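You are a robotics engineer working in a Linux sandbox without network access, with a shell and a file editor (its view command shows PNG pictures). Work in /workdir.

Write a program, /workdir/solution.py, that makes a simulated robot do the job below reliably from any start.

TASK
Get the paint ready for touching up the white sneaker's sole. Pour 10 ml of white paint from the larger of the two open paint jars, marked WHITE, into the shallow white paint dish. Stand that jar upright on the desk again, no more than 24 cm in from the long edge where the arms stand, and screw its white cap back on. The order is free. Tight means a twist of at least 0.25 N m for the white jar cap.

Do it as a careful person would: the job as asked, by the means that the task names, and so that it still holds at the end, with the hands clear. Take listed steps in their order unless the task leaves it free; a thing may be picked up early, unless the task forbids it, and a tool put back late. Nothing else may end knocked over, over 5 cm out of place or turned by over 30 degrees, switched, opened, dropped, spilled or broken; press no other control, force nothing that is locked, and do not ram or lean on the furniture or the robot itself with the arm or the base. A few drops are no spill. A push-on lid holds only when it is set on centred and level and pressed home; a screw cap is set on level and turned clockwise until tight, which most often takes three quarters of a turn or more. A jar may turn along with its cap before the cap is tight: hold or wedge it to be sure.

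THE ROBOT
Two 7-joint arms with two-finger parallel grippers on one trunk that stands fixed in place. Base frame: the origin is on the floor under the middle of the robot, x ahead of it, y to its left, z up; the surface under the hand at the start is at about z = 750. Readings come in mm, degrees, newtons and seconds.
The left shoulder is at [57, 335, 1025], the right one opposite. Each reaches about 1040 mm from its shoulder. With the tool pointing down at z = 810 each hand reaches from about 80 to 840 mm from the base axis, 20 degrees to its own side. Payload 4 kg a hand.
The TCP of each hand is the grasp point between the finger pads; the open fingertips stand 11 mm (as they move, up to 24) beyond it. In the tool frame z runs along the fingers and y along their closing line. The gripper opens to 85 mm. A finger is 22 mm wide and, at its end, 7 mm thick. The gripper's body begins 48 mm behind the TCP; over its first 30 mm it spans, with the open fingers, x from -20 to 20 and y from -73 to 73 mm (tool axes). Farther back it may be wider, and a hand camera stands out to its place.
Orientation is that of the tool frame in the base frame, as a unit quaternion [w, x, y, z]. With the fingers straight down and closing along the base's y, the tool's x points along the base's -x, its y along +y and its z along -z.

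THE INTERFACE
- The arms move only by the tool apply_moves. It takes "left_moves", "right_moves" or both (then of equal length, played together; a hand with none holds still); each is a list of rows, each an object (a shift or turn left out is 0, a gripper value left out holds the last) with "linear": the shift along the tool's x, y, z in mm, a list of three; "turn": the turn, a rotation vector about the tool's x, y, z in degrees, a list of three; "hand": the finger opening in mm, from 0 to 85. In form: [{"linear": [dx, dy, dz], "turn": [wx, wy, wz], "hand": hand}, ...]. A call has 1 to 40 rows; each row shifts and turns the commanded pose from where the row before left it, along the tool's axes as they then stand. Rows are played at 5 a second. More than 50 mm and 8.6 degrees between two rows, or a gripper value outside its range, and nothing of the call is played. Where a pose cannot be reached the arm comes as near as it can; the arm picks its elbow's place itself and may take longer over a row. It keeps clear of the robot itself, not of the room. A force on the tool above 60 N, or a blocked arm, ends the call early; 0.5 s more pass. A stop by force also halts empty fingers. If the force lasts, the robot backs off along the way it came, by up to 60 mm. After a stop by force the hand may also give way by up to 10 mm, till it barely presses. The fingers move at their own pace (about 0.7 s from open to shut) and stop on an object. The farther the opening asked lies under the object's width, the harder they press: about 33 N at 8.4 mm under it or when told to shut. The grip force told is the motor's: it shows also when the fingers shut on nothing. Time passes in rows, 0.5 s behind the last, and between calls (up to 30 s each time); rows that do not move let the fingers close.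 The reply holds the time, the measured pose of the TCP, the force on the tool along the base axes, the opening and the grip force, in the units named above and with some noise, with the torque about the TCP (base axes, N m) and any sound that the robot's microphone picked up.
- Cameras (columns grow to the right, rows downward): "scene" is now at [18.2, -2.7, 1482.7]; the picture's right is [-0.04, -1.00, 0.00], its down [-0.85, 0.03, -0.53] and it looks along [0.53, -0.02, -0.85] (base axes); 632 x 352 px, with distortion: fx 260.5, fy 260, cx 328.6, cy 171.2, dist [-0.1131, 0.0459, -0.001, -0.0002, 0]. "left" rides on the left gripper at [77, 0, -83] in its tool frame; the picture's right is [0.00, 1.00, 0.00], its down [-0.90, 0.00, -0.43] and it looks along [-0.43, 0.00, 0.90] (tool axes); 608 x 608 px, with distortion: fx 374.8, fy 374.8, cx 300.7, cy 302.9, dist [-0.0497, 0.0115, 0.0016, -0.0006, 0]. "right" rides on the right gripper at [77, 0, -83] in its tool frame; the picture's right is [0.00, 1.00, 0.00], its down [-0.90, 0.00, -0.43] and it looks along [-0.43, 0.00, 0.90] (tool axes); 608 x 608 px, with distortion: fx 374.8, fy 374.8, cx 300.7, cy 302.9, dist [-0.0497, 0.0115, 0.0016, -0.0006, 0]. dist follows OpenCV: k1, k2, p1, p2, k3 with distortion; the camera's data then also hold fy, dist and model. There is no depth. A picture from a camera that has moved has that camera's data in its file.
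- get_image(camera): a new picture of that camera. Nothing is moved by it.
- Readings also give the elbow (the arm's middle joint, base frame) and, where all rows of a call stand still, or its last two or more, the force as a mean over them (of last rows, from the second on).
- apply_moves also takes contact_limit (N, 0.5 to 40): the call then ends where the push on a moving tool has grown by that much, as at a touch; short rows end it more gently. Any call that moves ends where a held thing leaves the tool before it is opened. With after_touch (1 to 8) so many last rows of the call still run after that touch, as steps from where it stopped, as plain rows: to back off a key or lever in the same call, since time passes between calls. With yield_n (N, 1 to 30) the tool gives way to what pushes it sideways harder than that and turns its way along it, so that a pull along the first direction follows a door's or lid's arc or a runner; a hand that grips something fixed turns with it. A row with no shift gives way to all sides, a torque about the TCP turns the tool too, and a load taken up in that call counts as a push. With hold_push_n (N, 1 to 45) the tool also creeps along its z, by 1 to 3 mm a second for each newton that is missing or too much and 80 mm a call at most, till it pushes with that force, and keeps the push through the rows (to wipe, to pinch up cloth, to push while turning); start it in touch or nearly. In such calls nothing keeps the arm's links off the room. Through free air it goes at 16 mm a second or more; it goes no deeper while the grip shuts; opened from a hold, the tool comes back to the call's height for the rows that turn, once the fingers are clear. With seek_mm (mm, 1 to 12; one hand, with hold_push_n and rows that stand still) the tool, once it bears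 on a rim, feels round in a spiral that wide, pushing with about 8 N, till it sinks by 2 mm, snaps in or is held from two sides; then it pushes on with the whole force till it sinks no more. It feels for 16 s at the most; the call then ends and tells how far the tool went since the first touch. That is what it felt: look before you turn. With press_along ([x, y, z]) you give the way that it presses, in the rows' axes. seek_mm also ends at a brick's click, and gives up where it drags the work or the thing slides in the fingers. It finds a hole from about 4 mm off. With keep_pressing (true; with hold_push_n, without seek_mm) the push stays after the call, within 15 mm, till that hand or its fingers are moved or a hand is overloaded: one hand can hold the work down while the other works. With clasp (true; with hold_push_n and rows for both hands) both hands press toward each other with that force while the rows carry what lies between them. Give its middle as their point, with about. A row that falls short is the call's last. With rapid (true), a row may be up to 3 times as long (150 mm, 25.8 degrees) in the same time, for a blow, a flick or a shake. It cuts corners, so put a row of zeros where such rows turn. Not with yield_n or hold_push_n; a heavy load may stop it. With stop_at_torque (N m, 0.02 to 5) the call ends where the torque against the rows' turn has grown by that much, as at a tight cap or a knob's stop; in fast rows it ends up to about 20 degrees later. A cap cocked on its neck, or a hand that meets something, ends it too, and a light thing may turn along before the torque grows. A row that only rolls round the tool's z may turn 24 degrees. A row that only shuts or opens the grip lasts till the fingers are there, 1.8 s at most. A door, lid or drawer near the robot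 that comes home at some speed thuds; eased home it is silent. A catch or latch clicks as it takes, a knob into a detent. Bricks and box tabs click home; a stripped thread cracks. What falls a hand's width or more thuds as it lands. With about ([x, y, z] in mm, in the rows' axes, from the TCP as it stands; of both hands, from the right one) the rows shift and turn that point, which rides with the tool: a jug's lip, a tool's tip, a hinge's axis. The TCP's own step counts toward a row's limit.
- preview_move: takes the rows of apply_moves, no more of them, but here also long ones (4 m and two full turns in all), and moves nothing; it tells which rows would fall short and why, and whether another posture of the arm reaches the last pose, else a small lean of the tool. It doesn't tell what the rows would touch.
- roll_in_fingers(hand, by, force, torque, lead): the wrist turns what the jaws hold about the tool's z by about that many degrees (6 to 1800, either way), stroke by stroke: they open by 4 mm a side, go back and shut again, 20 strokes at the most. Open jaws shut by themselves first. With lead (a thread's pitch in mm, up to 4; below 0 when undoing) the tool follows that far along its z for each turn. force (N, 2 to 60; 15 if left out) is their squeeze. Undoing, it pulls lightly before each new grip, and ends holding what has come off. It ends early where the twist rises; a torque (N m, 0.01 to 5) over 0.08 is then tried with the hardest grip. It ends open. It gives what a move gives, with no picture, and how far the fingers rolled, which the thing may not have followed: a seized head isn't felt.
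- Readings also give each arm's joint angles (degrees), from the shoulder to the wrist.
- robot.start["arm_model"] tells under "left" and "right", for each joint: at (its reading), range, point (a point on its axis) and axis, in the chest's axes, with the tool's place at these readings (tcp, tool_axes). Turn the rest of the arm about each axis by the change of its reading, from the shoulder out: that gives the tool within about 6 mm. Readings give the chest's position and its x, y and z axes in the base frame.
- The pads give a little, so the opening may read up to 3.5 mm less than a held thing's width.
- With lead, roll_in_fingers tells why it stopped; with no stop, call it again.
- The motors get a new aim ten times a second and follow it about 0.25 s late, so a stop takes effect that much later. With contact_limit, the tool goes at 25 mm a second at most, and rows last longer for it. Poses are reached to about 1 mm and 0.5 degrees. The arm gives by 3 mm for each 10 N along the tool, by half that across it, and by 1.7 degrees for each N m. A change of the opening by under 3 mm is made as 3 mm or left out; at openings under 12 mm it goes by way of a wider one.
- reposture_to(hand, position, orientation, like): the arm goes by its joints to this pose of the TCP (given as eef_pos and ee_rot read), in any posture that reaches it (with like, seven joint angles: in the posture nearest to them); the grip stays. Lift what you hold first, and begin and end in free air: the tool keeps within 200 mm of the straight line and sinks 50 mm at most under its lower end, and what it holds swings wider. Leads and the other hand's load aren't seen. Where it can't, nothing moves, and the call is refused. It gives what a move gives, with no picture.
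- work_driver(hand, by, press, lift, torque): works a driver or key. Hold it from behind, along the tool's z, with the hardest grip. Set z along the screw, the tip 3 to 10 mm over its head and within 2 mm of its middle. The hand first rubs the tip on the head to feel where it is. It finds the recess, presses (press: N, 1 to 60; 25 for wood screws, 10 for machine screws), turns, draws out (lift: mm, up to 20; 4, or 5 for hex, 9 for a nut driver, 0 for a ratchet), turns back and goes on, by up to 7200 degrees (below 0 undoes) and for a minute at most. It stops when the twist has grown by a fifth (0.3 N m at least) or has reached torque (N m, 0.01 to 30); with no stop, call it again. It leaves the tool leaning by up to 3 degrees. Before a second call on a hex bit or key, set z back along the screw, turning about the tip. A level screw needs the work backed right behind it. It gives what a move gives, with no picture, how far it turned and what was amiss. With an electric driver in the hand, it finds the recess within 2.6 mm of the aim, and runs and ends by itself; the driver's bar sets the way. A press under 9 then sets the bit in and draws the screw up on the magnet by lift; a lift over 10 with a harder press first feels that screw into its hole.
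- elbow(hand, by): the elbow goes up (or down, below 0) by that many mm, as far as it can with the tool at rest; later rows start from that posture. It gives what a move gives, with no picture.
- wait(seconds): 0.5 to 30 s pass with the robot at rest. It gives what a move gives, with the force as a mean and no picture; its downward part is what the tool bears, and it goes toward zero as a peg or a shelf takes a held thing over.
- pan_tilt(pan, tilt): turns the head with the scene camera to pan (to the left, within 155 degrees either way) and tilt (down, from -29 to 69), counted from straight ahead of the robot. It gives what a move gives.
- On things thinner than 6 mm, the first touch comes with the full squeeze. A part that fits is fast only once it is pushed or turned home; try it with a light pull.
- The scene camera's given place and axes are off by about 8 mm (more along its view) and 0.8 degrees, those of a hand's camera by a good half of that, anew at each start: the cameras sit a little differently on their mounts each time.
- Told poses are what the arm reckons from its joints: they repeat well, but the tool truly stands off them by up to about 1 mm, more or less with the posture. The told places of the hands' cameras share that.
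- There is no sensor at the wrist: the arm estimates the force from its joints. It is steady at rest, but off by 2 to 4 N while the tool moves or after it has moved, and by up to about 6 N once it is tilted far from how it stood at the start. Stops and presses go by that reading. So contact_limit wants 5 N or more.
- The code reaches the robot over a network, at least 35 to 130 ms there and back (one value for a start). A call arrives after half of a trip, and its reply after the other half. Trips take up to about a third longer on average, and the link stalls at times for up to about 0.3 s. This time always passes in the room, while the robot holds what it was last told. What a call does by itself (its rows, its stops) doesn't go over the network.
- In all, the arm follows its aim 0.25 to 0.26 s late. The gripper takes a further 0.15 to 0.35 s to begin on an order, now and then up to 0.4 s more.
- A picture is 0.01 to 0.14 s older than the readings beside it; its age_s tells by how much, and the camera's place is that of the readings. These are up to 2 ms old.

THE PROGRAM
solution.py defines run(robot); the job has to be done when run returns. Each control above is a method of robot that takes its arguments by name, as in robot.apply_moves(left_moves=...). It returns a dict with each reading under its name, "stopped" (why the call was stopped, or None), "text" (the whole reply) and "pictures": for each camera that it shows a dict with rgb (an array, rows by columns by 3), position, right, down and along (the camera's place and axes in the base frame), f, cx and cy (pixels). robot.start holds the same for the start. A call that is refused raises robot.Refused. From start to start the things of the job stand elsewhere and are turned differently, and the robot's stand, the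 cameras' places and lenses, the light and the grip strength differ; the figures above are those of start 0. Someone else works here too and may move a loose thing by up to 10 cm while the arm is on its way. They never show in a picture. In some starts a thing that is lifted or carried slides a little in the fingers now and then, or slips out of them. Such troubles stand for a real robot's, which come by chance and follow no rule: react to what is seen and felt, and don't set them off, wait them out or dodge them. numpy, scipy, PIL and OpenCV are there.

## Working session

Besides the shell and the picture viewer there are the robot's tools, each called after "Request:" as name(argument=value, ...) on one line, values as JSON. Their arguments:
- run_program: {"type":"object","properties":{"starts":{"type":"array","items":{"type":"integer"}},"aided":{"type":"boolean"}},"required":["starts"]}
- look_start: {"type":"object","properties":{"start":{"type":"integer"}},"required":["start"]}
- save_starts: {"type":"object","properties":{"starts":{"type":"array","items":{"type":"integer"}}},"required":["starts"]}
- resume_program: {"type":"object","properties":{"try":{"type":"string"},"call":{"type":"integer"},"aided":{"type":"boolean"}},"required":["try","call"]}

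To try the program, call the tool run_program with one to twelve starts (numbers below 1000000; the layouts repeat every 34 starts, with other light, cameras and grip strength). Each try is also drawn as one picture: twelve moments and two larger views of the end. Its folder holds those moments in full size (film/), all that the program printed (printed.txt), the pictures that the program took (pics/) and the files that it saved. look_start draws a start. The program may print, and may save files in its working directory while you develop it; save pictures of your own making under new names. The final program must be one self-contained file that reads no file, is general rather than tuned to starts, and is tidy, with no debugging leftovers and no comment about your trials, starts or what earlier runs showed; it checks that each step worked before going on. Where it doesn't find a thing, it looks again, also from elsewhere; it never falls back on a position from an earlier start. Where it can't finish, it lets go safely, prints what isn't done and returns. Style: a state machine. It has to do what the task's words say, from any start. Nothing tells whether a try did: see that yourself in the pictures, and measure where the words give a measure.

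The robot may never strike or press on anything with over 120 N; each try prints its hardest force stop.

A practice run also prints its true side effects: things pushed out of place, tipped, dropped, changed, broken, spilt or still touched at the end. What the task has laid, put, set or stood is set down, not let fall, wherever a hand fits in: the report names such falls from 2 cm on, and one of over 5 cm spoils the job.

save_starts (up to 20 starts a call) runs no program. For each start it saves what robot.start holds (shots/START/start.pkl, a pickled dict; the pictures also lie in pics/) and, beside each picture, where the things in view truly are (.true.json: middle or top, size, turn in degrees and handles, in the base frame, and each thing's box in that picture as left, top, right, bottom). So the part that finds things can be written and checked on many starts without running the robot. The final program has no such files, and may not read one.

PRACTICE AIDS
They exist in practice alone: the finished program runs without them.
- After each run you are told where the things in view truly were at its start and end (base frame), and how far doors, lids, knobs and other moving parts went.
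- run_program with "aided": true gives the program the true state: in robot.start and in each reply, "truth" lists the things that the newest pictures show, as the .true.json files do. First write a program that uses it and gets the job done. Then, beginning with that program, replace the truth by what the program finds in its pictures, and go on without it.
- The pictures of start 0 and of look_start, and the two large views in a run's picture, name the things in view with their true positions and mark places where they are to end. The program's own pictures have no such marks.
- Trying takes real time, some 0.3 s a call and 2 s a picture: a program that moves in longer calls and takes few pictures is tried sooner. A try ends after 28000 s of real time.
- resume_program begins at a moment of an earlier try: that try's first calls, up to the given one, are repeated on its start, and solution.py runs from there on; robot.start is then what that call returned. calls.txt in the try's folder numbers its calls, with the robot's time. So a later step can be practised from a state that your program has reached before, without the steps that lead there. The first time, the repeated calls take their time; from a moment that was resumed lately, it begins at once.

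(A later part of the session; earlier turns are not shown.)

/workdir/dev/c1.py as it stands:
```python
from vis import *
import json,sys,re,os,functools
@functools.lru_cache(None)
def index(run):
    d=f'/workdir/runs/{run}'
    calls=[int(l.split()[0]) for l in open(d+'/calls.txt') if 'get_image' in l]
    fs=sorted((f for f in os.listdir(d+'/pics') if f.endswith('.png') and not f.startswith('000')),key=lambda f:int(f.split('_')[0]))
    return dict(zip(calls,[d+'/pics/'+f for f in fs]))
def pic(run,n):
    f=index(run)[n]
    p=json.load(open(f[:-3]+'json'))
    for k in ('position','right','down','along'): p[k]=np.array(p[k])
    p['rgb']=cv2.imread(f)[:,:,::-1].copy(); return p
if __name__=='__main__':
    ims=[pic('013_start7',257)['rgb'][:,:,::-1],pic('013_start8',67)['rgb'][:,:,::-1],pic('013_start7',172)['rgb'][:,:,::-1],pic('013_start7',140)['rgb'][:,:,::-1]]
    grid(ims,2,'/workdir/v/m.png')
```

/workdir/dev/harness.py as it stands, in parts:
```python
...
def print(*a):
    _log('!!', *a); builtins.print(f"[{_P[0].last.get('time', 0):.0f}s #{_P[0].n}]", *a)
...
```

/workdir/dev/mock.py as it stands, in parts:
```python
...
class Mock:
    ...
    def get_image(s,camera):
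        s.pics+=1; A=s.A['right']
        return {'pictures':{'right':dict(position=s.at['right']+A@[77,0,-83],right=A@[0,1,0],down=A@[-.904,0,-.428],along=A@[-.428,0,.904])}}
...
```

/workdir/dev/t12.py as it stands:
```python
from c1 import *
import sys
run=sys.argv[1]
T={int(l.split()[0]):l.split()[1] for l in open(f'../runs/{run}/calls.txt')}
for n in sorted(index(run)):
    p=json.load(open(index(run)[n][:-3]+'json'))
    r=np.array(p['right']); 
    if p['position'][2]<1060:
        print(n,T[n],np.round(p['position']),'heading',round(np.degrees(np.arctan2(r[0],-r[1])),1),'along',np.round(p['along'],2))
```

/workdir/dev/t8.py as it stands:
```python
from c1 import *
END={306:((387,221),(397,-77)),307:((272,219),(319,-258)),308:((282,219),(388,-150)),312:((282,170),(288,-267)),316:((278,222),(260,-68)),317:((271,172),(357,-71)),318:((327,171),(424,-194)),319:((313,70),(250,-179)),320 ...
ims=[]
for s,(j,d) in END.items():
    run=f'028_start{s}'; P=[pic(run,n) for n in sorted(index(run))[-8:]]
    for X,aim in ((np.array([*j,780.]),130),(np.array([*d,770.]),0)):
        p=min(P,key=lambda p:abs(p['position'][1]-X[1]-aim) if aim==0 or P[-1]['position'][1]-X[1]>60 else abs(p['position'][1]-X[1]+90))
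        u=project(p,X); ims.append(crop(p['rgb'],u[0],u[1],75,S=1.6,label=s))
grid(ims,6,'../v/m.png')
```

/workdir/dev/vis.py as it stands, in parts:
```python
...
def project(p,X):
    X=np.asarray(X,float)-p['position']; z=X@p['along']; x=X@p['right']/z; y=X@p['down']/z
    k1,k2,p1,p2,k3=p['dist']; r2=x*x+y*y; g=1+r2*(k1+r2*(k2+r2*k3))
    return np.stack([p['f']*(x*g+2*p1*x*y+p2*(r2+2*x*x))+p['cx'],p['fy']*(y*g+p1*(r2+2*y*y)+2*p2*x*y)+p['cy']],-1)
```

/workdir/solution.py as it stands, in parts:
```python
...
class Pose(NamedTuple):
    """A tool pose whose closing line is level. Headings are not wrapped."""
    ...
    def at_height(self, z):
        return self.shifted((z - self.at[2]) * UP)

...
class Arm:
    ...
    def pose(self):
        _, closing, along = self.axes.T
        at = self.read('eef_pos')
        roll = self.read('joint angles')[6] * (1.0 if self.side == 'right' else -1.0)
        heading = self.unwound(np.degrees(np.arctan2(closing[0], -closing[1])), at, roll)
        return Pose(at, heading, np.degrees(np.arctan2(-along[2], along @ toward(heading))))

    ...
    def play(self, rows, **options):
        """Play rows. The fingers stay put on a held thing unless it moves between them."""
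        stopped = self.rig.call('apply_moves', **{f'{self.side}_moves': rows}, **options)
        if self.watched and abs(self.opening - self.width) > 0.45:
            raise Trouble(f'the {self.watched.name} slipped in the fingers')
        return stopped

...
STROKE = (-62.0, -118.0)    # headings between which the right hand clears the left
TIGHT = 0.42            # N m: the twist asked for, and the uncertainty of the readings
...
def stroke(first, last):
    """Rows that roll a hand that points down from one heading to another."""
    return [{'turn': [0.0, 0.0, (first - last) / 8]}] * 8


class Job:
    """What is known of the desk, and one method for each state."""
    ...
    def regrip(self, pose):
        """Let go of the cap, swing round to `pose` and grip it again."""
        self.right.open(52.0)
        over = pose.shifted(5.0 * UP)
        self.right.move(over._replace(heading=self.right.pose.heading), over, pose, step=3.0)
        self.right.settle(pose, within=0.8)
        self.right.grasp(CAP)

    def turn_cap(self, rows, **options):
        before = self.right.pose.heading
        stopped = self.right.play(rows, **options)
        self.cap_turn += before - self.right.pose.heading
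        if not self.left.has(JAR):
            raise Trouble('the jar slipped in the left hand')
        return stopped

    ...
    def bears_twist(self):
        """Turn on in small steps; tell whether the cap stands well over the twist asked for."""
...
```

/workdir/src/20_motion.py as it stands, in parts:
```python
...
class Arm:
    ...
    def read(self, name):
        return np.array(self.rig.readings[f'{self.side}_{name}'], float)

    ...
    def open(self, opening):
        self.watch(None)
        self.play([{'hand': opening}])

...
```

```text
truly, at the start (base frame, mm): white paint jar middle [397.0, -214.0, 771.0], turned -77.0 degrees; white paint dish middle [271.0, -41.0, 764.0], turned 95.0 degrees; bare desk edge top [330.0, -125.0, 750.0], turned 180.0 degrees; yellow paint brush middle [484.0, -469.0, 837.0], turned -178.0 degrees; red paint brush middle [484.0, -482.0, 838.0], turned 179.0 degrees; rinsing cup middle [496.0, -313.0, 793.0], turned 180.0 degrees; wax dauber middle [492.0, -392.0, 785.0], turned 180.0 degrees; brush pot middle [505.0, -475.0, 800.0], turned 180.0 degrees; yellow jar cap middle [484.0, 96.0, 789.0], turned -90.0 degrees; black jar cap middle [486.0, 172.0, 789.0], turned -90.0 degrees; red jar cap middle [547.0, 116.0, 789.0], turned -90.0 degrees; open wax tin middle [590.0, -445.0, 760.0], turned 180.0 degrees; yellow paint jar middle [484.0, 96.0, 771.0], turned -90.0 degrees; black paint jar middle [486.0, 172.0, 771.0], turned -90.0 degrees; red paint jar middle [547.0, 116.0, 771.0], turned -90.0 degrees; green jar cap middle [610.0, 128.0, 789.0], turned -90.0 degrees
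truly, at the end (base frame, mm): white paint jar middle [279.0, 170.0, 771.0], turned 72.0 degrees; white paint dish middle [273.0, -41.0, 764.0], turned 94.0 degrees; bare desk edge top [330.0, -125.0, 750.0], turned 180.0 degrees; white jar cap middle [279.0, 170.0, 789.0], turned -106.0 degrees; small spray bottle trigger middle [557.0, 535.0, 930.0], turned to -0.0 degrees (shut 0.0, open 20.0); black jar cap middle [486.0, 172.0, 789.0], turned -90.0 degrees; small spray bottle middle [530.0, 520.0, 862.0], turned -150.0 degrees; black paint jar middle [486.0, 172.0, 771.0], turned -90.0 degrees; yellow jar cap middle [484.0, 96.0, 789.0], turned -90.0 degrees; yellow paint jar middle [484.0, 96.0, 771.0], turned -90.0 degrees; red jar cap middle [547.0, 116.0, 789.0], turned -90.0 degrees; red paint jar middle [547.0, 116.0, 771.0], turned -90.0 degrees; sponge middle [520.0, 380.0, 766.0]; water bottle middle [530.0, 670.0, 856.0], turned 180.0 degrees; green jar cap middle [610.0, 128.0, 789.0], turned -90.0 degrees; green paint jar middle [610.0, 128.0, 771.0], turned -90.0 degrees
truly, parts that move: left desk drawer slides from 0 (shut) to 220 (open) mm: 0 at the start, 0 to 0 on the way, 0 at the end; middle desk drawer slides from 0 (shut) to 220 (open) mm: 0 at the start, 0 to 0 on the way, 0 at the end; kitchen scale tare button slides from 0 (shut) to 2 (open) mm: -0 at the start, -0 to -0 on the way, -0 at the end; eyelets drawer slides from 0 (shut) to 120 (open) mm: 0 at the start, 0 to 0 on the way, 0 at the end; small spray bottle trigger turns from 0 (shut) to 20 (open) degrees: -0 at the start, -0 to -0 on the way, -0 at the end; chalk drawer slides from 0 (shut) to 120 (open) mm: 0 at the start, 0 to 0 on the way, 0 at the end
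Done: 12 g of paint are in the dish, and the jar is shut tight.

start 434: the program ran to its end; ended at 525 s after 384 calls; force stops 0; side effects: none; picture: runs/030_start434/film.png
truly, at the start (base frame, mm): white paint jar middle [305.0, 74.0, 771.0], turned 170.0 degrees; white paint dish middle [401.0, -9.0, 764.0], turned -103.0 degrees; bare desk edge top [380.0, -75.0, 750.0], turned 180.0 degrees; black jar cap middle [536.0, 222.0, 789.0], turned -90.0 degrees; rinsing cup middle [546.0, -263.0, 793.0], turned 180.0 degrees; black paint jar middle [536.0, 222.0, 771.0], turned -90.0 degrees; sponge middle [570.0, 430.0, 766.0]; yellow jar cap middle [534.0, 146.0, 789.0], turned -90.0 degrees; red jar cap middle [597.0, 166.0, 789.0], turned -90.0 degrees; folded cleaning cloth middle [605.0, 10.0, 753.0], its own corners [[667.0, 80.0, 751.0], [660.0, 80.0, 753.0], [661.0, 76.0, 754.0], [665.0, 73.0, 756.0]], 27% lying open; small spray bottle middle [580.0, 570.0, 862.0], turned -150.0 degrees; yellow paint jar middle [534.0, 146.0, 771.0], turned -90.0 degrees; red paint jar middle [597.0, 166.0, 771.0], turned -90.0 degrees; green jar cap middle [660.0, 178.0, 789.0], turned -90.0 degrees; wax dauber middle [542.0, -342.0, 785.0], turned 180.0 degrees; shoe brush middle [680.0, 450.0, 767.0], turned -175.0 degrees
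truly, at the end (base frame, mm): white paint jar middle [332.0, 215.0, 771.0], turned 132.0 degrees; white paint dish middle [401.0, -10.0, 764.0], turned -100.0 degrees; bare desk edge top [380.0, -75.0, 750.0], turned 180.0 degrees; white jar cap middle [332.0, 215.0, 789.0], turned -92.0 degrees; black jar cap middle [536.0, 222.0, 789.0], turned -90.0 degrees; yellow jar cap middle [534.0, 146.0, 789.0], turned -90.0 degrees; black paint jar middle [536.0, 222.0, 771.0], turned -90.0 degrees; yellow paint jar middle [534.0, 146.0, 771.0], turned -90.0 degrees; red jar cap middle [597.0, 166.0, 789.0], turned -90.0 degrees; small spray bottle middle [580.0, 570.0, 862.0], turned -150.0 degrees; red paint jar middle [597.0, 166.0, 771.0], turned -90.0 degrees; green jar cap middle [660.0, 178.0, 789.0], turned -90.0 degrees; sponge middle [570.0, 430.0, 766.0]; green paint jar middle [660.0, 178.0, 771.0], turned -90.0 degrees; folded cleaning cloth middle [605.0, 10.0, 753.0], its own corners [[667.0, 80.0, 751.0], [660.0, 80.0, 753.0], [661.0, 76.0, 754.0], [665.0, 73.0, 756.0]], 27% lying open; left desk drawer middle [359.0, 485.0, 633.0], slid to 0.0 (shut 0.0, open 220.0)
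truly, parts that move: left desk drawer slides from 0 (shut) to 220 (open) mm: 0 at the start, 0 to 0 on the way, 0 at the end; middle desk drawer slides from 0 (shut) to 220 (open) mm: 0 at the start, 0 to 0 on the way, 0 at the end; small spray bottle trigger turns from 0 (shut) to 20 (open) degrees: -0 at the start, -0 to -0 on the way, -0 at the end; right desk drawer slides from 0 (shut) to 220 (open) mm: 0 at the start, 0 to 0 on the way, 0 at the end; kitchen scale tare button slides from 0 (shut) to 2 (open) mm: -0 at the start, -0 to -0 on the way, -0 at the end; eyelets drawer slides from 0 (shut) to 120 (open) mm: 0 at the start, 0 to 0 on the way, 0 at the end; chalk drawer slides from 0 (shut) to 120 (open) mm: 0 at the start, 0 to 0 on the way, 0 at the end
POUR: the jar slipped in the fingers
POUR: the jar slipped in the fingers
STAND_JAR: the jar slipped in the fingers
DISH_HOME: the dish slipped in the fingers
Done: 12 g of paint are in the dish, and the jar is shut tight.

start 436: the program ran to its end; ended at 362 s after 261 calls; force stops 0; side effects: none; picture: runs/030_start436/film.png
truly, at the start (base frame, mm): white paint jar middle [253.0, -74.0, 771.0], turned 174.0 degrees; white paint dish middle [274.0, -185.0, 764.0], turned -57.0 degrees; bare desk edge top [330.0, -75.0, 750.0], turned 180.0 degrees; red paint brush middle [484.0, -432.0, 838.0], turned 179.0 degrees; yellow paint brush middle [484.0, -419.0, 837.0], turned -178.0 degrees; yellow jar cap middle [484.0, 146.0, 789.0], turned -90.0 degrees; white jar cap middle [330.0, 130.0, 756.0], turned 180.0 degrees; yellow paint jar middle [484.0, 146.0, 771.0], turned -90.0 degrees; brush pot middle [505.0, -425.0, 800.0], turned 180.0 degrees; red jar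 cap middle [547.0, 166.0, 789.0], turned -90.0 degrees; black jar cap middle [486.0, 222.0, 789.0], turned -90.0 degrees; folded cleaning cloth middle [555.0, 10.0, 753.0], its own corners [[617.0, 80.0, 751.0], [610.0, 80.0, 753.0], [611.0, 76.0, 754.0], [615.0, 73.0, 756.0]], 27% lying open; wax dauber middle [492.0, -342.0, 785.0], turned 180.0 degrees; red paint jar middle [547.0, 166.0, 771.0], turned -90.0 degrees; black paint jar middle [486.0, 222.0, 771.0], turned -90.0 degrees; rinsing cup middle [496.0, -263.0, 793.0], turned 180.0 degrees
truly, at the end (base frame, mm): white paint jar middle [274.0, 220.0, 771.0], turned 131.0 degrees; white paint dish middle [274.0, -185.0, 764.0], turned -58.0 degrees; bare desk edge top [330.0, -75.0, 750.0], turned 180.0 degrees; white jar cap middle [274.0, 220.0, 789.0], turned -100.0 degrees; black jar cap middle [486.0, 222.0, 789.0], turned -90.0 degrees; yellow jar cap middle [484.0, 146.0, 789.0], turned -90.0 degrees; black paint jar middle [486.0, 222.0, 771.0], turned -90.0 degrees; small spray bottle middle [530.0, 570.0, 862.0], turned -150.0 degrees; yellow paint jar middle [484.0, 146.0, 771.0], turned -90.0 degrees; red jar cap middle [547.0, 166.0, 789.0], turned -90.0 degrees; red paint jar middle [547.0, 166.0, 771.0], turned -90.0 degrees; sponge middle [520.0, 430.0, 766.0]; green jar cap middle [610.0, 178.0, 789.0], turned -90.0 degrees; green paint jar middle [610.0, 178.0, 771.0], turned -90.0 degrees; water bottle middle [530.0, 720.0, 856.0], turned 180.0 degrees; left desk drawer middle [309.0, 485.0, 633.0], slid to 0.0 (shut 0.0, open 220.0)
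truly, parts that move: left desk drawer slides from 0 (shut) to 220 (open) mm: 0 at the start, 0 to 0 on the way, 0 at the end; middle desk drawer slides from 0 (shut) to 220 (open) mm: 0 at the start, 0 to 0 on the way, 0 at the end; kitchen scale tare button slides from 0 (shut) to 2 (open) mm: -0 at the start, -0 to -0 on the way, -0 at the end; eyelets drawer slides from 0 (shut) to 120 (open) mm: 0 at the start, 0 to 0 on the way, 0 at the end; right desk drawer slides from 0 (shut) to 220 (open) mm: 0 at the start, 0 to 0 on the way, 0 at the end; chalk drawer slides from 0 (shut) to 120 (open) mm: 0 at the start, 0 to 0 on the way, 0 at the end
Done: 12 g of paint are in the dish, and the jar is shut tight.

start 438: the program ran to its end; ended at 470 s after 335 calls; force stops 0; side effects: none; picture: runs/030_start438/film.png
truly, at the start (base frame, mm): white paint jar middle [268.0, -47.0, 771.0], turned -87.0 degrees; white paint dish middle [271.0, -274.0, 764.0], turned -49.0 degrees; bare desk edge top [330.0, -125.0, 750.0], turned 180.0 degrees; red paint brush middle [484.0, -482.0, 838.0], turned 179.0 degrees; yellow paint brush middle [484.0, -469.0, 837.0], turned -178.0 degrees; wax dauber middle [492.0, -392.0, 785.0], turned 180.0 degrees; brush pot middle [505.0, -475.0, 800.0], turned 180.0 degrees; yellow jar cap middle [484.0, 96.0, 789.0], turned -90.0 degrees; rinsing cup middle [496.0, -313.0, 793.0], turned 180.0 degrees; white jar cap middle [330.0, 80.0, 756.0], turned 180.0 degrees; yellow paint jar middle [484.0, 96.0, 771.0], turned -90.0 degrees; black jar cap middle [486.0, 172.0, 789.0], turned -90.0 degrees; red jar cap middle [547.0, 116.0, 789.0], turned -90.0 degrees; black paint jar middle [486.0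, 172.0, 771.0], turned -90.0 degrees; red paint jar middle [547.0, 116.0, 771.0], turned -90.0 degrees; open wax tin middle [590.0, -445.0, 760.0], turned 180.0 degrees
truly, at the end (base frame, mm): white paint jar middle [278.0, 170.0, 771.0], turned -105.0 degrees; white paint dish middle [272.0, -273.0, 764.0], turned -41.0 degrees; bare desk edge top [330.0, -125.0, 750.0], turned 180.0 degrees; white jar cap middle [278.0, 170.0, 789.0], turned -79.0 degrees; small spray bottle trigger middle [557.0, 535.0, 930.0], turned to -0.0 degrees (shut 0.0, open 20.0); black jar cap middle [486.0, 172.0, 789.0], turned -90.0 degrees; small spray bottle middle [530.0, 520.0, 862.0], turned -150.0 degrees; black paint jar middle [486.0, 172.0, 771.0], turned -90.0 degrees; yellow jar cap middle [484.0, 96.0, 789.0], turned -90.0 degrees; yellow paint jar middle [484.0, 96.0, 771.0], turned -90.0 degrees; red jar cap middle [547.0, 116.0, 789.0], turned -90.0 degrees; sponge middle [520.0, 380.0, 766.0]; red paint jar middle [547.0, 116.0, 771.0], turned -90.0 degrees; water bottle middle [530.0, 670.0, 856.0], turned 180.0 degrees; green jar cap middle [610.0, 128.0, 789.0], turned -90.0 degrees; green paint jar middle [610.0, 128.0, 771.0], turned -90.0 degrees
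truly, parts that move: left desk drawer slides from 0 (shut) to 220 (open) mm: 0 at the start, 0 to 0 on the way, 0 at the end; small spray bottle trigger turns from 0 (shut) to 20 (open) degrees: -0 at the start, -0 to -0 on the way, -0 at the end; middle desk drawer slides from 0 (shut) to 220 (open) mm: 0 at the start, 0 to 0 on the way, 0 at the end; right desk drawer slides from 0 (shut) to 220 (open) mm: 0 at the start, 0 to 0 on the way, 0 at the end; kitchen scale tare button slides from 0 (shut) to 2 (open) mm: -0 at the start, -0 to -0 on the way, -0 at the end; eyelets drawer slides from 0 (shut) to 120 (open) mm: 0 at the start, 0 to 0 on the way, 0 at the end; chalk drawer slides from 0 (shut) to 120 (open) mm: 0 at the start, 0 to 0 on the way, 0 at the end
STAND_JAR: the jar slipped in the fingers
DISH_HOME: the dish slipped in the fingers
DISH_HOME: the dish slipped in the fingers
Done: 12 g of paint are in the dish, and the jar is shut tight.

start 440: the program ran to its end; ended at 444 s after 327 calls; force stops 0; side effects: none; picture: runs/030_start440/film.png
truly, at the start (base frame, mm): white paint jar middle [456.0, -119.0, 771.0], turned 23.0 degrees; white paint dish middle [260.0, -171.0, 764.0], turned -172.0 degrees; bare desk edge top [330.0, -25.0, 750.0], turned 180.0 degrees; red paint brush middle [484.0, -382.0, 838.0], turned 179.0 degrees; yellow paint brush middle [484.0, -369.0, 837.0], turned -178.0 degrees; brush pot middle [505.0, -375.0, 800.0], turned 180.0 degrees; yellow jar cap middle [484.0, 196.0, 789.0], turned -90.0 degrees; brown sneaker middle [629.0, -485.0, 801.0], turned -176.0 degrees; wax dauber middle [492.0, -292.0, 785.0], turned 180.0 degrees; open wax tin middle [590.0, -345.0, 760.0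], turned 180.0 degrees; red jar cap middle [547.0, 216.0, 789.0], turned -90.0 degrees; yellow paint jar middle [484.0, 196.0, 771.0], turned -90.0 degrees; folded cleaning cloth middle [555.0, 60.0, 753.0], its own corners [[617.0, 130.0, 751.0], [610.0, 130.0, 753.0], [611.0, 126.0, 754.0], [615.0, 123.0, 756.0]], 27% lying open; black jar cap middle [486.0, 272.0, 789.0], turned -90.0 degrees; red paint jar middle [547.0, 216.0, 771.0], turned -90.0 degrees; white jar cap middle [330.0, 180.0, 756.0], turned 180.0 degrees
truly, at the end (base frame, mm): white paint jar middle [333.0, 220.0, 771.0], turned -168.0 degrees; white paint dish middle [259.0, -169.0, 764.0], turned -172.0 degrees; bare desk edge top [330.0, -25.0, 750.0], turned 180.0 degrees; white jar cap middle [333.0, 220.0, 789.0], turned -89.0 degrees; yellow jar cap middle [484.0, 196.0, 789.0], turned -90.0 degrees; black jar cap middle [486.0, 272.0, 789.0], turned -90.0 degrees; yellow paint jar middle [484.0, 196.0, 771.0], turned -90.0 degrees; black paint jar middle [486.0, 272.0, 771.0], turned -90.0 degrees; small spray bottle trigger middle [557.0, 635.0, 930.0], turned to -0.0 degrees (shut 0.0, open 20.0); red jar cap middle [547.0, 216.0, 789.0], turned -90.0 degrees; small spray bottle middle [530.0, 620.0, 862.0], turned -150.0 degrees; red paint jar middle [547.0, 216.0, 771.0], turned -90.0 degrees; sponge middle [520.0, 480.0, 766.0]; green jar cap middle [610.0, 228.0, 789.0], turned -90.0 degrees; green paint jar middle [610.0, 228.0, 771.0], turned -90.0 degrees; folded cleaning cloth middle [555.0, 60.0, 753.0], its own corners [[617.0, 130.0, 751.0], [610.0, 130.0, 753.0], [611.0, 126.0, 754.0], [615.0, 123.0, 756.0]], 27% lying open
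truly, parts that move: small spray bottle trigger turns from 0 (shut) to 20 (open) degrees: -0 at the start, -0 to -0 on the way, -0 at the end; left desk drawer slides from 0 (shut) to 220 (open) mm: 0 at the start, 0 to 0 on the way, 0 at the end; middle desk drawer slides from 0 (shut) to 220 (open) mm: 0 at the start, 0 to 0 on the way, 0 at the end; kitchen scale tare button slides from 0 (shut) to 2 (open) mm: -0 at the start, -0 to -0 on the way, -0 at the end; spare caps drawer slides from 0 (shut) to 120 (open) mm: 0 at the start, 0 to 0 on the way, 0 at the end; wedges drawer slides from 0 (shut) to 120 (open) mm: 0 at the start, 0 to 0 on the way, 0 at the end; eyelets drawer slides from 0 (shut) to 120 (open) mm: 0 at the start, 0 to 0 on the way, 0 at the end; right desk drawer slides from 0 (shut) to 220 (open) mm: 0 at the start, 0 to 0 on the way, 0 at the end
FETCH_CAP: the cap slipped in the fingers
Done: 12 g of paint are in the dish, and the jar is shut tight.
```

```bash
cd /workdir/dev && sed -i 's/^END=.*/END={411:((288,174),(370,-387)),413:((273,222),(282,-257)),416:((277,219),(382,-357)),425:((316,71),(383,-129)),427:((281,221),(354,-221)),428:((326,168),(358,-194)),430:((326,219),(423,32)),432:((279,170),(273,-41)),434:((332,215),(401,-10)),436:((274,220),(274,-185)),438:((278,170),(272,-273)),440:((333,220),(259,-169))}/; s/028_start/030_start/' t8.py && python3 - <<'EOF'
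s=open('t8.py').read()
a=s.index("        p=min(P"); b=s.index("        u=project")
s=s[:a]+"        p=min(P,key=lambda p:np.linalg.norm(np.array(project(p,X))-(304,270)))\n"+s[b:]
open('t8.py','w').write(s)
EOF
python3 t8.py; python3 t12.py 030_start411 | cut -c1-48 | tail -12; awk '$1>268{printf "%s:%s%s ", $1, $2, ($4=="get_image"?"P":($4=="reposture_to"?"R":""))}' ../runs/030_start411/calls.txt
```

```text
163 211.0 [ 585. -752.  956.] heading -99.9 alon
165 214.2 [ 572. -824.  938.] heading -99.9 alon
194 260.1 [ 562. -819.  939.] heading -105.3 alo
198 262.4 [ 566. -817.  902.] heading -105.3 alo
230 306.4 [ 383. -343.  943.] heading 74.8 along
232 307.2 [ 384. -345.  905.] heading 74.8 along
240 318.4 [ 383. -342.  945.] heading 74.8 along
260 343.3 [371.  16. 931.] heading -59.8 along [
263 345.0 [370.  15. 874.] heading -60.4 along [
268 351.9 [286. 164. 879.] heading -62.0 along [
364 524.4 [326. 108. 965.] heading -62.0 along [
366 525.4 [325. 106. 908.] heading -62.0 along [
269:354.0 270:356.4 271:360.0 272:360.7 273:361.4 274:363.3 275:364.0 276:364.8 277:367.0 278:384.1 279:386.3 280:388.3 281:391.0 282:391.9 283:392.7 284:394.7 285:396.9 286:398.8 287:401.6 288:402.3 289:403.1 290:404.7 291:406.8 292:408.8 293:411.6 294:412.5 295:413.3 296:414.9 297:417.2 298:419.2 299:421.9 300:422.7 301:423.4 302:425.1 303:427.2 304:429.2 305:432.1 306:432.9 307:433.6 308:435.3 309:437.4 310:439.4 311:442.1 312:442.9 313:443.6 314:445.4 315:447.6 316:449.8 317:452.5 318:453.2 319:454.0 320:455.6 321:458.9 322:460.9 323:463.7 324:464.4 325:465.2 326:466.8 327:469.7 328:471.7 329:474.5 330:475.2 331:475.9 332:477.6 333:479.7 334:481.7 335:484.8 336:485.6 337:486.3 338:488.2 339:490.4 340:492.0 341:494.6 342:497.0 343:498.2 344:499.2 345:501.7 346:505.2R 347:508.4 348:508.4P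 349:510.7 350:510.8P 351:512.9 352:512.9P 353:514.3 354:514.3P 355:515.7 356:515.7P 357:517.1 358:517.1P 359:518.5 360:518.5P 361:520.0 362:520.1P 363:524.3 364:524.4P 365:525.3 366:525.4P 367:526.5 368:528.3 369:530.7 370:534.3 371:535.1 372:535.8 373:537.6 374:539.0 375:540.5 376:541.6 377:543.1 378:544.8 379:546.1 380:547.2 381:548.5 382:549.7 383:551.2 384:553.8 385:557.2 386:559.0R 387:563.0 388:563.0P 389:565.4 390:565.4P 391:567.5 392:567.6P 393:568.9 394:569.0P 395:570.3 396:570.4P 397:571.7 398:571.7P 399:573.1 400:573.1P 401:575.3 402:575.3P 
```

View /workdir/v/m.png

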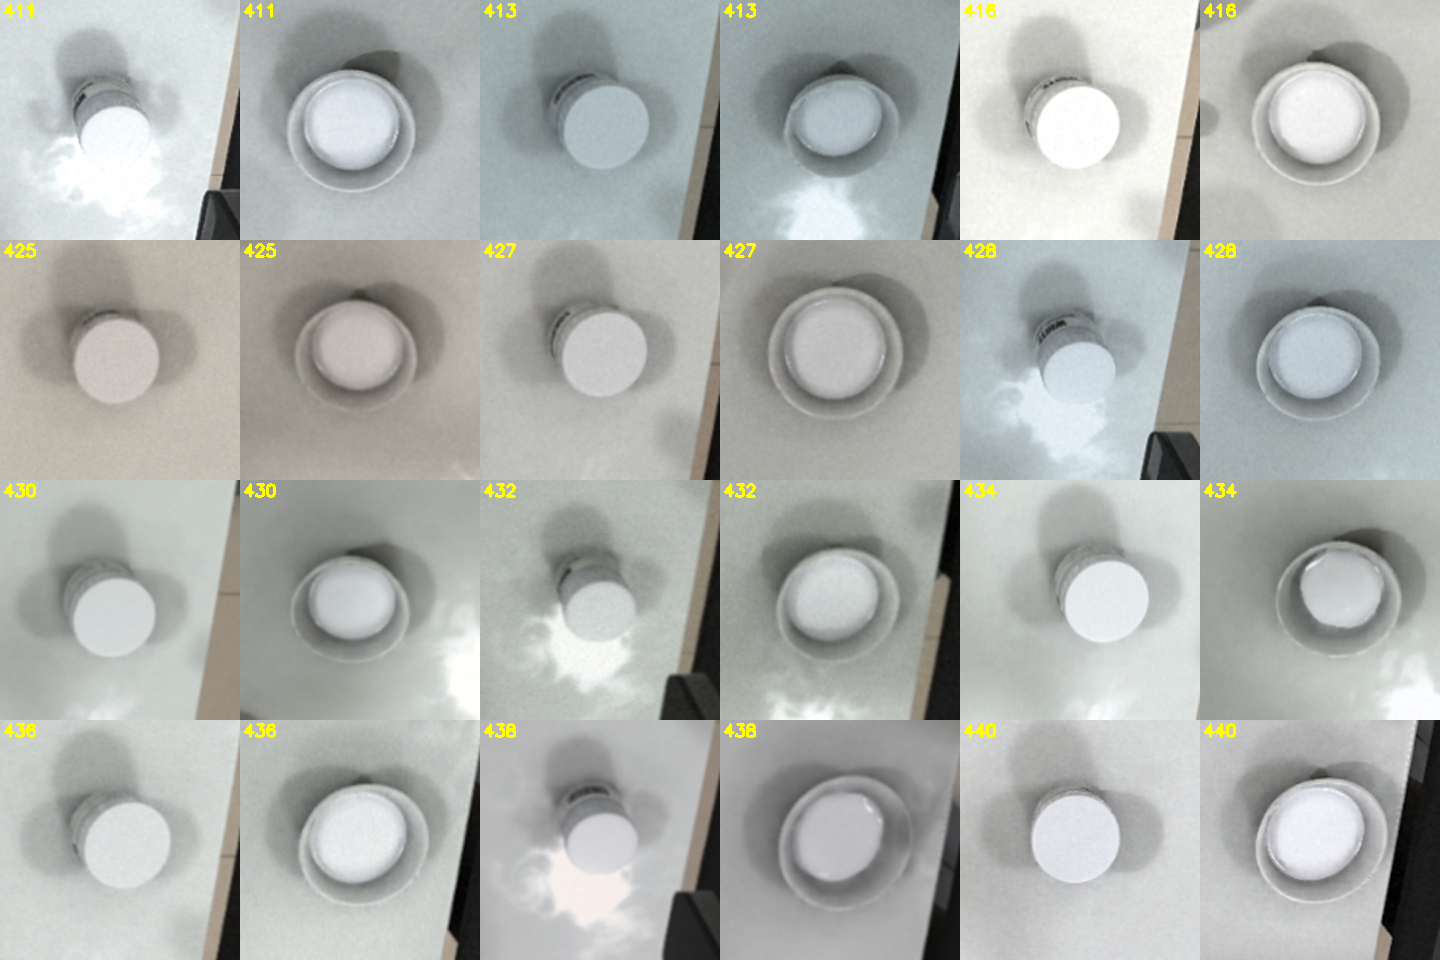

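```bash
cd /workdir && cp solution.py dev/solution_030.py && cat dev/harness.py && cat dev/jr.py && cat > dev/exp_cap.py <<'EOF'


def run(robot):
    job = Job(robot)
    R, L = job.right, job.left
    call = job.rig.call
    def show(tag):
        r = job.rig.readings
        print(tag, 'R', np.round(R.pose.at, 1), round(R.pose.heading), 'w', R.opening, 'F', R.read('ft_force'), 'T', R.read('ft_torque')[2], 'L w', L.opening, np.round(L.pose.at, 1), L.read('ft_torque')[2], r['stopped'])
    def truth():
        r = robot.get_image(camera='right')
        print('   ', [(t['name'], t.get('middle'), t.get('turn'), t.get('size'), t.get('tilt')) for t in r.get('truth', []) if 'white' in t['name'] and 'jar' in t['name']])
    def logged(control, **a):
        s = call(control, **a); show(control[:5] + ' ' + ','.join(k for k in a if 'moves' not in k)); return s
    job.rig.call = logged
    show('start'); truth()
    R.play([{}] * 3, hold_push_n=8.0, seek_mm=4.0)
    print(job.rig.readings['text'][-500:])
    truth()
    start = Pose(R.pose.at, STROKE[0], 90.0).at_height(812.7)
    try:
        for _ in range(12):
            stopped = job.turn_cap(stroke(*STROKE), hold_push_n=5.0, stop_at_torque=TIGHT)
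            truth()
            job.regrip(start)
            if stopped and job.bears_twist():
                print('tight', job.cap_turn); break
    except Trouble as t:
        print(t)
    truth()
EOF
cat src/*.py dev/exp_cap.py > solution.py
```

```text
# ---- development harness
import pickle, traceback, time as _time, builtins
_run = run
_LOG = []
def _log(*a):
    with open('log.txt', 'a') as f: f.write(' '.join(str(x) for x in a) + '\n')
def _r(x, n=1): return np.round(np.asarray(x, float), n).tolist()
class _Proxy:
    def __init__(self, robot):
        self._r, self.start, self.Refused, self.n, self.truth, self.last = robot, robot.start, robot.Refused, 0, {}, robot.start
    def __getattr__(self, name):
        def call(**a):
            r = getattr(self._r, name)(**a); self.n += 1
            for t in r.get('truth', ()): self.truth[t['name']] = t
            if name == 'get_image':
                T = [(t['name'][-4:].strip(), t['centre'], t['tilt']) for t in r.get('truth', ()) if t['name'] in ('white paint jar', 'white paint dish', 'white jar cap')]
                _log(f'#{self.n} pic', T or '')
                return r
            self.last = r
            for side in ('right', 'left'):
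                if side + '_moves' in a or a.get('hand') == side:
                    A = Rotation.from_quat(np.roll(r[side + '_ee_rot'], -1)).as_matrix(); h = np.degrees(np.arctan2(A[0, 1], -A[1, 1])); p = np.degrees(np.arctan2(-A[2, 2], A[:, 2] @ toward(h)))
                    _log(f"#{self.n} {r['time']:.1f} {side[0]} n{len(a.get(side + '_moves', []))}", _r(r[side + '_eef_pos']), round(h, 1), round(p, 1), 'w', r[side + '_gripper_width'], r[side + '_grasp_force'], 'F', r[side + '_ft_force'], 'Tz', r[side + '_ft_torque'][2], 'J', np.round(r[side + '_joint angles']).astype(int).tolist(), (r['stopped'] or '')[:110])
            return r
        return call
_P = [None]
def _wrap(cls, name, show):
    f = getattr(cls, name)
    def g(self, *a, **k):
        out = f(self, *a, **k); show(self, out, *a); return out
    setattr(cls, name, g)
_NAME = {'jar': 'white paint jar', 'dish': 'white paint dish', 'cap': 'white jar cap', 'cap on the jar': 'white jar cap'}
def _err(kind, top):
    t = _P[0].truth.get(_NAME[kind.name])
    return ('err', _r(top[:2] - t['centre'][:2])) if t and top is not None else ''
_wrap(Job, 'best', lambda j, o, kind, *a: _log('   best', kind.name, round(float(o[0]), 2), o[1] is not None and _r(o[1]), _err(kind, o[1])))
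_wrap(Job, 'sight', lambda j, o, kind: _log('   sight', kind.name, _r(j.tops[kind]), _err(kind, j.tops[kind])))
_wrap(Job, 'check', lambda j, o, kind, w: _log('   check', kind.name, _r(o[1] - j.tops[kind])))
_wrap(Job, 'weigh', lambda j, o, tilt, *a: _log('   weigh', tilt, o))
_wrap(Job, 'turn_cap', lambda j, o, *a: _log('   cap_turn', round(j.cap_turn), 'twist', round(j.twist(), 2)))
_spot = spot_near
def spot_near(view, kind, top, rises=(0.0,)):
    _log('   spot', kind.name, round(float(max(rim_scores(view, kind, top + r * UP, (30, 30), True)[0].max() for r in rises)), 2))
    return _spot(view, kind, top, rises)
_read = read_display
def read_display(*a):
    r = _read(*a); _log('   display', r and (_r(r.at), r.heading, int(r.grams))); return r
_cal = calibrate
def calibrate(*a):
    r = _cal(*a); _log('   mount', _r(r[0], 2), round(r[1], 2)); return r
for _s in ('calibrate', 'find_scale', 'survey', 'dish_to_scale', 'pour', 'stand_jar', 'dish_home', 'fetch_cap', 'close_jar', 'recover'):
    def _mk(name, f):
        def g(self):
            _log('==', name, self.plan and round(self.plan.edge, 1)); return f(self)
        return g
    setattr(Job, _s, _mk(_s, getattr(Job, _s)))
def print(*a):
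    _log('!!', *a); builtins.print(f"[{_P[0].last.get('time', 0):.0f}s #{_P[0].n}]", *a)
def run(robot):
    _P[0] = _Proxy(robot)
    try: _run(_P[0])
    except Exception: print(traceback.format_exc()[-700:])
import re,glob,sys,numpy as np
for f in sorted(glob.glob(f'/workdir/runs/{sys.argv[1]}_*/log.txt')):
    J=[];W=[];C=[];sp={};Fm=0;cal=''
    for l in open(f):
        m=re.match(r'#(\d+) \S+ r n\d+ .* F (\[.*?\]) .* J (\[.*?\])',l)
        if m: J.append(eval(m[3])); Fm=max(Fm,np.linalg.norm(eval(m[2])))
        if l.startswith('   weigh'): W.append(l.split()[1:])
        if l.startswith('   cap_turn'): C.append(l.split()[1]+':'+l.split()[3])
        if l.startswith('   mount'): cal=l.split()[-1]
        m=re.match(r'   (spot|best) (jar|dish|cap on the jar|cap) (\S+)',l)
        if m and m[3]!='-inf': sp.setdefault(m[1][0]+m[2][0]+m[2][-1],[]).append(float(m[3]))
    J=np.array(J); print(f.split('/')[-2],'J1',J[:,0].min(),J[:,0].max(),'J2',J[:,1].min(),'J4',J[:,3].min(),'J6',J[:,5].max(),'F',round(Fm),'cal',cal,'g',W and W[0][1],W and W[-2:],'cap',' '.join(C[4:][-4:]),{k:min(v) for k,v in sorted(sp.items())})
```

Request:
resume_program(try="030_start411", call=277, aided=true)

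```text
start 411: the program ran to its end; ended at 451 s after 50 calls; force stops 0; side effects: jar white is still touched; jar white/cap is still touched; picture: runs/031_start411/film.png
truly, at the start (base frame, mm): white paint jar middle [358.0, 2.0, 771.0], turned -121.0 degrees; white paint dish middle [370.0, -387.0, 764.0], turned -76.0 degrees; bare desk edge top [330.0, -125.0, 750.0], turned 180.0 degrees; red paint brush middle [484.0, -482.0, 838.0], turned 179.0 degrees; yellow paint brush middle [484.0, -469.0, 837.0], turned -178.0 degrees; yellow jar cap middle [484.0, 96.0, 789.0], turned -90.0 degrees; brush pot middle [505.0, -475.0, 800.0], turned 180.0 degrees; white jar cap middle [330.0, 80.0, 756.0], turned 180.0 degrees; yellow paint jar middle [484.0, 96.0, 771.0], turned -90.0 degrees; brown sneaker middle [629.0, -585.0, 801.0], turned -176.0 degrees; red jar cap middle [547.0, 116.0, 789.0], turned -90.0 degrees; black jar cap middle [486.0, 172.0, 789.0], turned -90.0 degrees; folded cleaning cloth middle [555.0, -40.0, 753.0], its own corners [[617.0, 30.0, 751.0], [610.0, 30.0, 753.0], [611.0, 26.0, 754.0], [615.0, 23.0, 756.0]], 27% lying open; open wax tin middle [590.0, -445.0, 760.0], turned 180.0 degrees; wax dauber middle [492.0, -392.0, 785.0], turned 180.0 degrees; red paint jar middle [547.0, 116.0, 771.0], turned -90.0 degrees
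truly, at the end (base frame, mm): white paint jar middle [280.0, 173.0, 771.0], turned 71.0 degrees; bare desk edge top [330.0, -125.0, 750.0], turned 180.0 degrees; white jar cap middle [280.0, 173.0, 789.0], turned -98.0 degrees; black jar cap middle [486.0, 172.0, 789.0], turned -90.0 degrees; black paint jar middle [486.0, 172.0, 771.0], turned -90.0 degrees; yellow jar cap middle [484.0, 96.0, 789.0], turned -90.0 degrees; yellow paint jar middle [484.0, 96.0, 771.0], turned -90.0 degrees; red jar cap middle [547.0, 116.0, 789.0], turned -90.0 degrees; red paint jar middle [547.0, 116.0, 771.0], turned -90.0 degrees; left desk drawer middle [309.0, 435.0, 633.0], slid to 0.0 (shut 0.0, open 220.0); sponge middle [520.0, 380.0, 766.0]; green jar cap middle [610.0, 128.0, 789.0], turned -90.0 degrees; green paint jar middle [610.0, 128.0, 771.0], turned -90.0 degrees; middle desk drawer middle [309.0, -125.0, 633.0], slid to 0.0 (shut 0.0, open 220.0); folded cleaning cloth middle [555.0, -40.0, 753.0], its own corners [[617.0, 30.0, 751.0], [610.0, 30.0, 753.0], [611.0, 26.0, 754.0], [615.0, 23.0, 756.0]], 27% lying open; mixing cup middle [685.0, 138.0, 773.0], turned 180.0 degrees
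truly, parts that move: left desk drawer slides from 0 (shut) to 220 (open) mm: 0 at the start, 0 to 0 on the way, 0 at the end; middle desk drawer slides from 0 (shut) to 220 (open) mm: 0 at the start, 0 to 0 on the way, 0 at the end; kitchen scale tare button slides from 0 (shut) to 2 (open) mm: -0 at the start, -0 to -0 on the way, -0 at the end; spare caps drawer slides from 0 (shut) to 120 (open) mm: 0 at the start, 0 to 0 on the way, 0 at the end; eyelets drawer slides from 0 (shut) to 120 (open) mm: 0 at the start, 0 to 0 on the way, 0 at the end; right desk drawer slides from 0 (shut) to 220 (open) mm: 0 at the start, 0 to 0 on the way, 0 at the end; chalk drawer slides from 0 (shut) to 120 (open) mm: 0 at the start, 0 to 0 on the way, 0 at the end
 [279.4 185.6 772.7] 0.06 None
apply hold_push_n,stop_at_torque R [278.4 169.1 812.1] -118 w 43.1 F [-4.6 -1.8  5. ] T -0.01 L w 40.5 [280.1 186.3 772.7] -0.05 None
    [('white paint jar', None, None, [42.0, 42.0, 42.0], 0), ('white jar cap', None, None, [44.0, 43.0, 12.0], 0)]
apply  R [278.8 169.2 812. ] -118 w 52.4 F [-1.1 -1.1  0.1] T -0.03 L w 40.5 [278.9 185.3 772.6] -0.02 None
apply  R [283.9 169.4 810.8] -62 w 52.4 F [-0.6 -1.5  0.2] T 0.07 L w 40.5 [279.  185.5 772.6] 0.01 None
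apply  R [281.8 169.7 813.3] -62 w 52.4 F [ 0.6 -1.3  0.7] T -0.11 L w 40.5 [279.1 185.5 772.6] 0.04 None
apply  R [281.  169.5 814. ] -62 w 42.8 F [-2.2 -1.1  3.7] T 0.04 L w 40.5 [279.3 186.  772.6] -0.05 None
apply hold_push_n,stop_at_torque R [278.6 169.9 813.3] -118 w 42.8 F [-4.1 -2.7  3.9] T 0.2 L w 40.5 [280.4 186.2 772.6] -0.14 None
    [('white paint jar', None, None, [42.0, 42.0, 42.0], 0), ('white jar cap', None, None, [44.0, 43.0, 12.0], 0)]
apply  R [278.  169.8 813.6] -117 w 52.8 F [-1.7  0.5  0. ] T -0.03 L w 40.5 [279.  185.5 772.8] -0.13 None
apply  R [285.6 169.2 811.8] -62 w 52.8 F [-1.4 -0.6  3.7] T 0.04 L w 40.5 [279.2 185.7 772.9] -0.17 None
apply  R [281.5 168.4 810.4] -62 w 52.8 F [1.4 0.  0.1] T 0.08 L w 40.5 [279.1 185.6 773. ] -0.15 None
apply  R [281.1 169.8 813.6] -62 w 52.8 F [-0.8 -1.6 -1.8] T -0.02 L w 40.5 [279.1 185.7 773. ] -0.2 None
apply  R [280.8 170.3 813.8] -62 w 42.4 F [-2.4 -1.9  0.7] T 0.03 L w 40.5 [279.7 186.  772.9] -0.16 None
apply hold_push_n,stop_at_torque R [280.  170.6 813.8] -83 w 42.4 F [-3.2 -1.5  1.1] T -0.3 L w 40.5 [279.9 186.2 772.9] 0.18 stopped in row 4 (right hand): the torque grew by the amount asked; the commanded pose is now the measured one
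    [('white paint jar', None, None, [42.0, 42.0, 42.0], 0), ('white jar cap', None, None, [44.0, 43.0, 12.0], 0)]
apply  R [279.9 170.5 813.6] -82 w 52.8 F [-0.7 -0.5 -0.6] T 0.05 L w 40.5 [279.9 186.2 772.9] -0.12 None
apply  R [281.5 169.3 813.3] -62 w 52.8 F [-0.3 -0.1  0.5] T 0.0 L w 40.5 [279.9 186.2 772.9] -0.12 None
apply  R [281.3 169.3 812.9] -62 w 42.8 F [-1.9 -0.6  0.2] T 0.0 L w 40.5 [280.  186.3 772.9] -0.12 None
apply  R [281.1 169.4 812.9] -65 w 42.8 F [-4.  -1.8 -0.8] T 0.53 L w 40.5 [280.2 186.4 772.9] -0.41 None
apply  R [280.7 169.7 813.1] -69 w 42.8 F [-2.8  0.1 -1.1] T 0.77 L w 40.5 [280.1 185.8 773. ] -0.56 None
tight 362.3348369922441
    [('white paint jar', None, None, [42.0, 42.0, 42.0], 0), ('white jar cap', None, None, [44.0, 43.0, 12.0], 0)]
```

```bash
cd /workdir && cp dev/solution_030.py solution.py && grep -v "^    \[" runs/031_start411/printed.txt | cut -c1-330 | head -50
```

```text
start R [278.1 173.2 819.5] -62 w 44.1 F [ 0.  -0.7  2.1] T 0.09 L w 40.5 [279.2 185.5 772.6] -0.06 stopped in row 8 (right hand): the force on the tool changed by as much as was asked; the commanded pose now lies on the row's line, as far along as the tool got
apply hold_push_n,seek_mm R [281.5 169.4 813.6] -62 w 43.5 F [-4.4  6.1  7.4] T 0.03 L w 40.5 [281.3 183.8 772.9] 0.14 None
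ce: [-4.4, 6.1, 7.4]
right_mean force: [-0.67, -0.83, 8.16]
right_ft_torque: [0.11, 0.4, 0.03]
right_gripper_width: 43.5
right_grasp_force: 29.0
right_joint angles: [47.2, 50.1, -33.4, 83.5, 30.3, 54.3, -150.0]
right_elbow: [281.9, -99.0, 1297.9]
right joints allow a turn about the tool's z of: [80.0, -350.0]
the right tool went since the first touch: [3.2, -4.5, -3.5]
chest position: [0.2, -0.2, 1024.9]
chest axes: [[1.0, 0.0, 0.0], [0.0, 1.0, 0.0], [0.0, 0.0, 1.0]]
head pan, tilt: [21.8, 56.0]
apply hold_push_n,stop_at_torque R [281.1 169.  813.2] -117 w 43.5 F [-6.6  5.5  5.5] T 0.0 L w 40.5 [280.8 183.5 773.1] 0.08 None
apply  R [279.4 169.9 813. ] -117 w 52.8 F [-0.4  0.2 -0.2] T 0.06 L w 40.5 [278.9 185.3 773.1] -0.08 None
apply  R [288.5 163.5 809.6] -63 w 52.8 F [-0.3  1.3  2.6] T 0.06 L w 40.5 [279.4 185.4 773.2] -0.04 None
apply  R [281.1 169.3 813.5] -62 w 52.8 F [-0.8 -0.2  1. ] T -0.05 L w 40.5 [279.2 185.4 773.2] -0.05 None
apply  R [281.5 169.9 812.8] -62 w 52.8 F [ 0.  -0.2 -0.1] T -0.01 L w 40.5 [279.2 185.4 773.2] -0.04 None
apply  R [280.8 169.7 812.8] -62 w 43.5 F [-1.6 -1.8  0.3] T 0.01 L w 40.5 [279.8 186.  773. ] -0.14 None
apply hold_push_n,stop_at_torque R [279.  170.3 811.9] -118 w 43.5 F [-3.2 -3.2  6.5] T 0.05 L w 40.5 [280.2 186.  772.4] -0.09 None
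apply  R [278.5 170.1 812. ] -118 w 52.4 F [ 0.5 -1.4 -0.2] T 0.03 L w 40.5 [278.9 185.4 772.6] -0.07 None
apply  R [284.2 169.1 809.5] -62 w 52.4 F [-0.3  0.1  1.3] T 0.06 L w 40.5 [279.  185.5 772.6] -0.12 None
apply  R [282.1 169.  813.2] -62 w 52.4 F [ 0.1 -0.3 -0.2] T 0.11 L w 40.5 [279.1 185.5 772.6] -0.08 None
apply  R [281.  168.8 812.1] -62 w 52.4 F [-1.8 -0.4 -0.1] T -0.01 L w 40.5 [279.1 185.5 772.6] -0.09 None
apply  R [280.9 169.  812.6] -62 w 43.5 F [-2.7 -0.3 -0.7] T 0.08 L w 40.5 [279.2 185.7 772.6] -0.05 None
apply hold_push_n,stop_at_torque R [278.4 169.6 812.1] -117 w 43.5 F [-2.4 -1.7  5. ] T 0.05 L w 40.5 [280.3 186.1 772.6] 0.1 None
apply  R [278.9 169.6 812. ] -117 w 52.4 F [-0.3 -1.5 -0.5] T -0.06 L w 40.5 [279.  185.2 772.9] 0.03 None
apply  R [284.5 169.3 810.2] -62 w 52.4 F [-0.6  1.4  0.9] T -0.04 L w 40.5 [279.1 185.4 772.9] 0.02 None
apply  R [281.1 169.3 813.1] -62 w 52.4 F [ 0.6  0.4 -2.5] T -0.03 L w 40.5 [279.2 185.4 772.9] 0.02 None
apply  R [280.6 169.2 813. ] -62 w 43.1 F [ 1.1 -0.4 -1.7] T -0.05 L w 40.5 [279.3 185.5 772.9] 0.05 None
apply hold_push_n,stop_at_torque R [278.2 169.5 812.3] -118 w 43.1 F [-4.1 -0.7  4.4] T 0.1 L w 40.5 [280.  185.9 772.5] 0.1 None
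apply  R [278.9 169.5 812.1] -118 w 52.4 F [ 0.5 -0.6  0.3] T -0.03 L w 40.5 [279.  185.3 772.7] 0.05 None
apply  R [283.9 169.6 810.5] -62 w 52.4 F [-0.8  0.1  0.9] T 0.06 L w 40.5 [279.3 185.5 772.7] 0.04 None
apply  R [281.5 169.4 812.5] -62 w 52.4 F [-0.2 -1.1  0.4] T -0.08 L w 40.5 [279.3 185.5 772.7] 0.03 None
apply  R [280.9 168.5 812.8] -62 w 43.1 F [-0.9  0.2  1.5] T -0.02 L w 40.5 [279.4 185.6 772.7] 0.06 None
apply hold_push_n,stop_at_torque R [278.4 169.1 812.1] -118 w 43.1 F [-4.6 -1.8  5. ] T -0.01 L w 40.5 [280.1 186.3 772.7] -0.05 None
apply  R [278.8 169.2 812. ] -118 w 52.4 F [-1.1 -1.1  0.1] T -0.03 L w 40.5 [278.9 185.3 772.6] -0.02 None
apply  R [283.9 169.4 810.8] -62 w 52.4 F [-0.6 -1.5  0.2] T 0.07 L w 40.5 [279.  185.5 772.6] 0.01 None
apply  R [281.8 169.7 813.3] -62 w 52.4 F [ 0.6 -1.3  0.7] T -0.11 L w 40.5 [279.1 185.5 772.6] 0.04 None
apply  R [281.  169.5 814. ] -62 w 42.8 F [-2.2 -1.1  3.7] T 0.04 L w 40.5 [279.3 186.  772.6] -0.05 None
apply hold_push_n,stop_at_torque R [278.6 169.9 813.3] -118 w 42.8 F [-4.1 -2.7  3.9] T 0.2 L w 40.5 [280.4 186.2 772.6] -0.14 None
apply  R [278.  169.8 813.6] -117 w 52.8 F [-1.7  0.5  0. ] T -0.03 L w 40.5 [279.  185.5 772.8] -0.13 None
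apply  R [285.6 169.2 811.8] -62 w 52.8 F [-1.4 -0.6  3.7] T 0.04 L w 40.5 [279.2 185.7 772.9] -0.17 None
apply  R [281.5 168.4 810.4] -62 w 52.8 F [1.4 0.  0.1] T 0.08 L w 40.5 [279.1 185.6 773. ] -0.15 None
apply  R [281.1 169.8 813.6] -62 w 52.8 F [-0.8 -1.6 -1.8] T -0.02 L w 40.5 [279.1 185.7 773. ] -0.2 None
apply  R [280.8 170.3 813.8] -62 w 42.4 F [-2.4 -1.9  0.7] T 0.03 L w 40.5 [279.7 186.  772.9] -0.16 None
apply hold_push_n,stop_at_torque R [280.  170.6 813.8] -83 w 42.4 F [-3.2 -1.5  1.1] T -0.3 L w 40.5 [279.9 186.2 772.9] 0.18 stopped in row 4 (right hand): the torque grew by the amount asked; the commanded pose is now the measured one
apply  R [279.9 170.5 813.6] -82 w 52.8 F [-0.7 -0.5 -0.6] T 0.05 L w 40.5 [279.9 186.2 772.9] -0.12 None
apply  R [281.5 169.3 813.3] -62 w 52.8 F [-0.3 -0.1  0.5] T 0.0 L w 40.5 [279.9 186.2 772.9] -0.12 None
```

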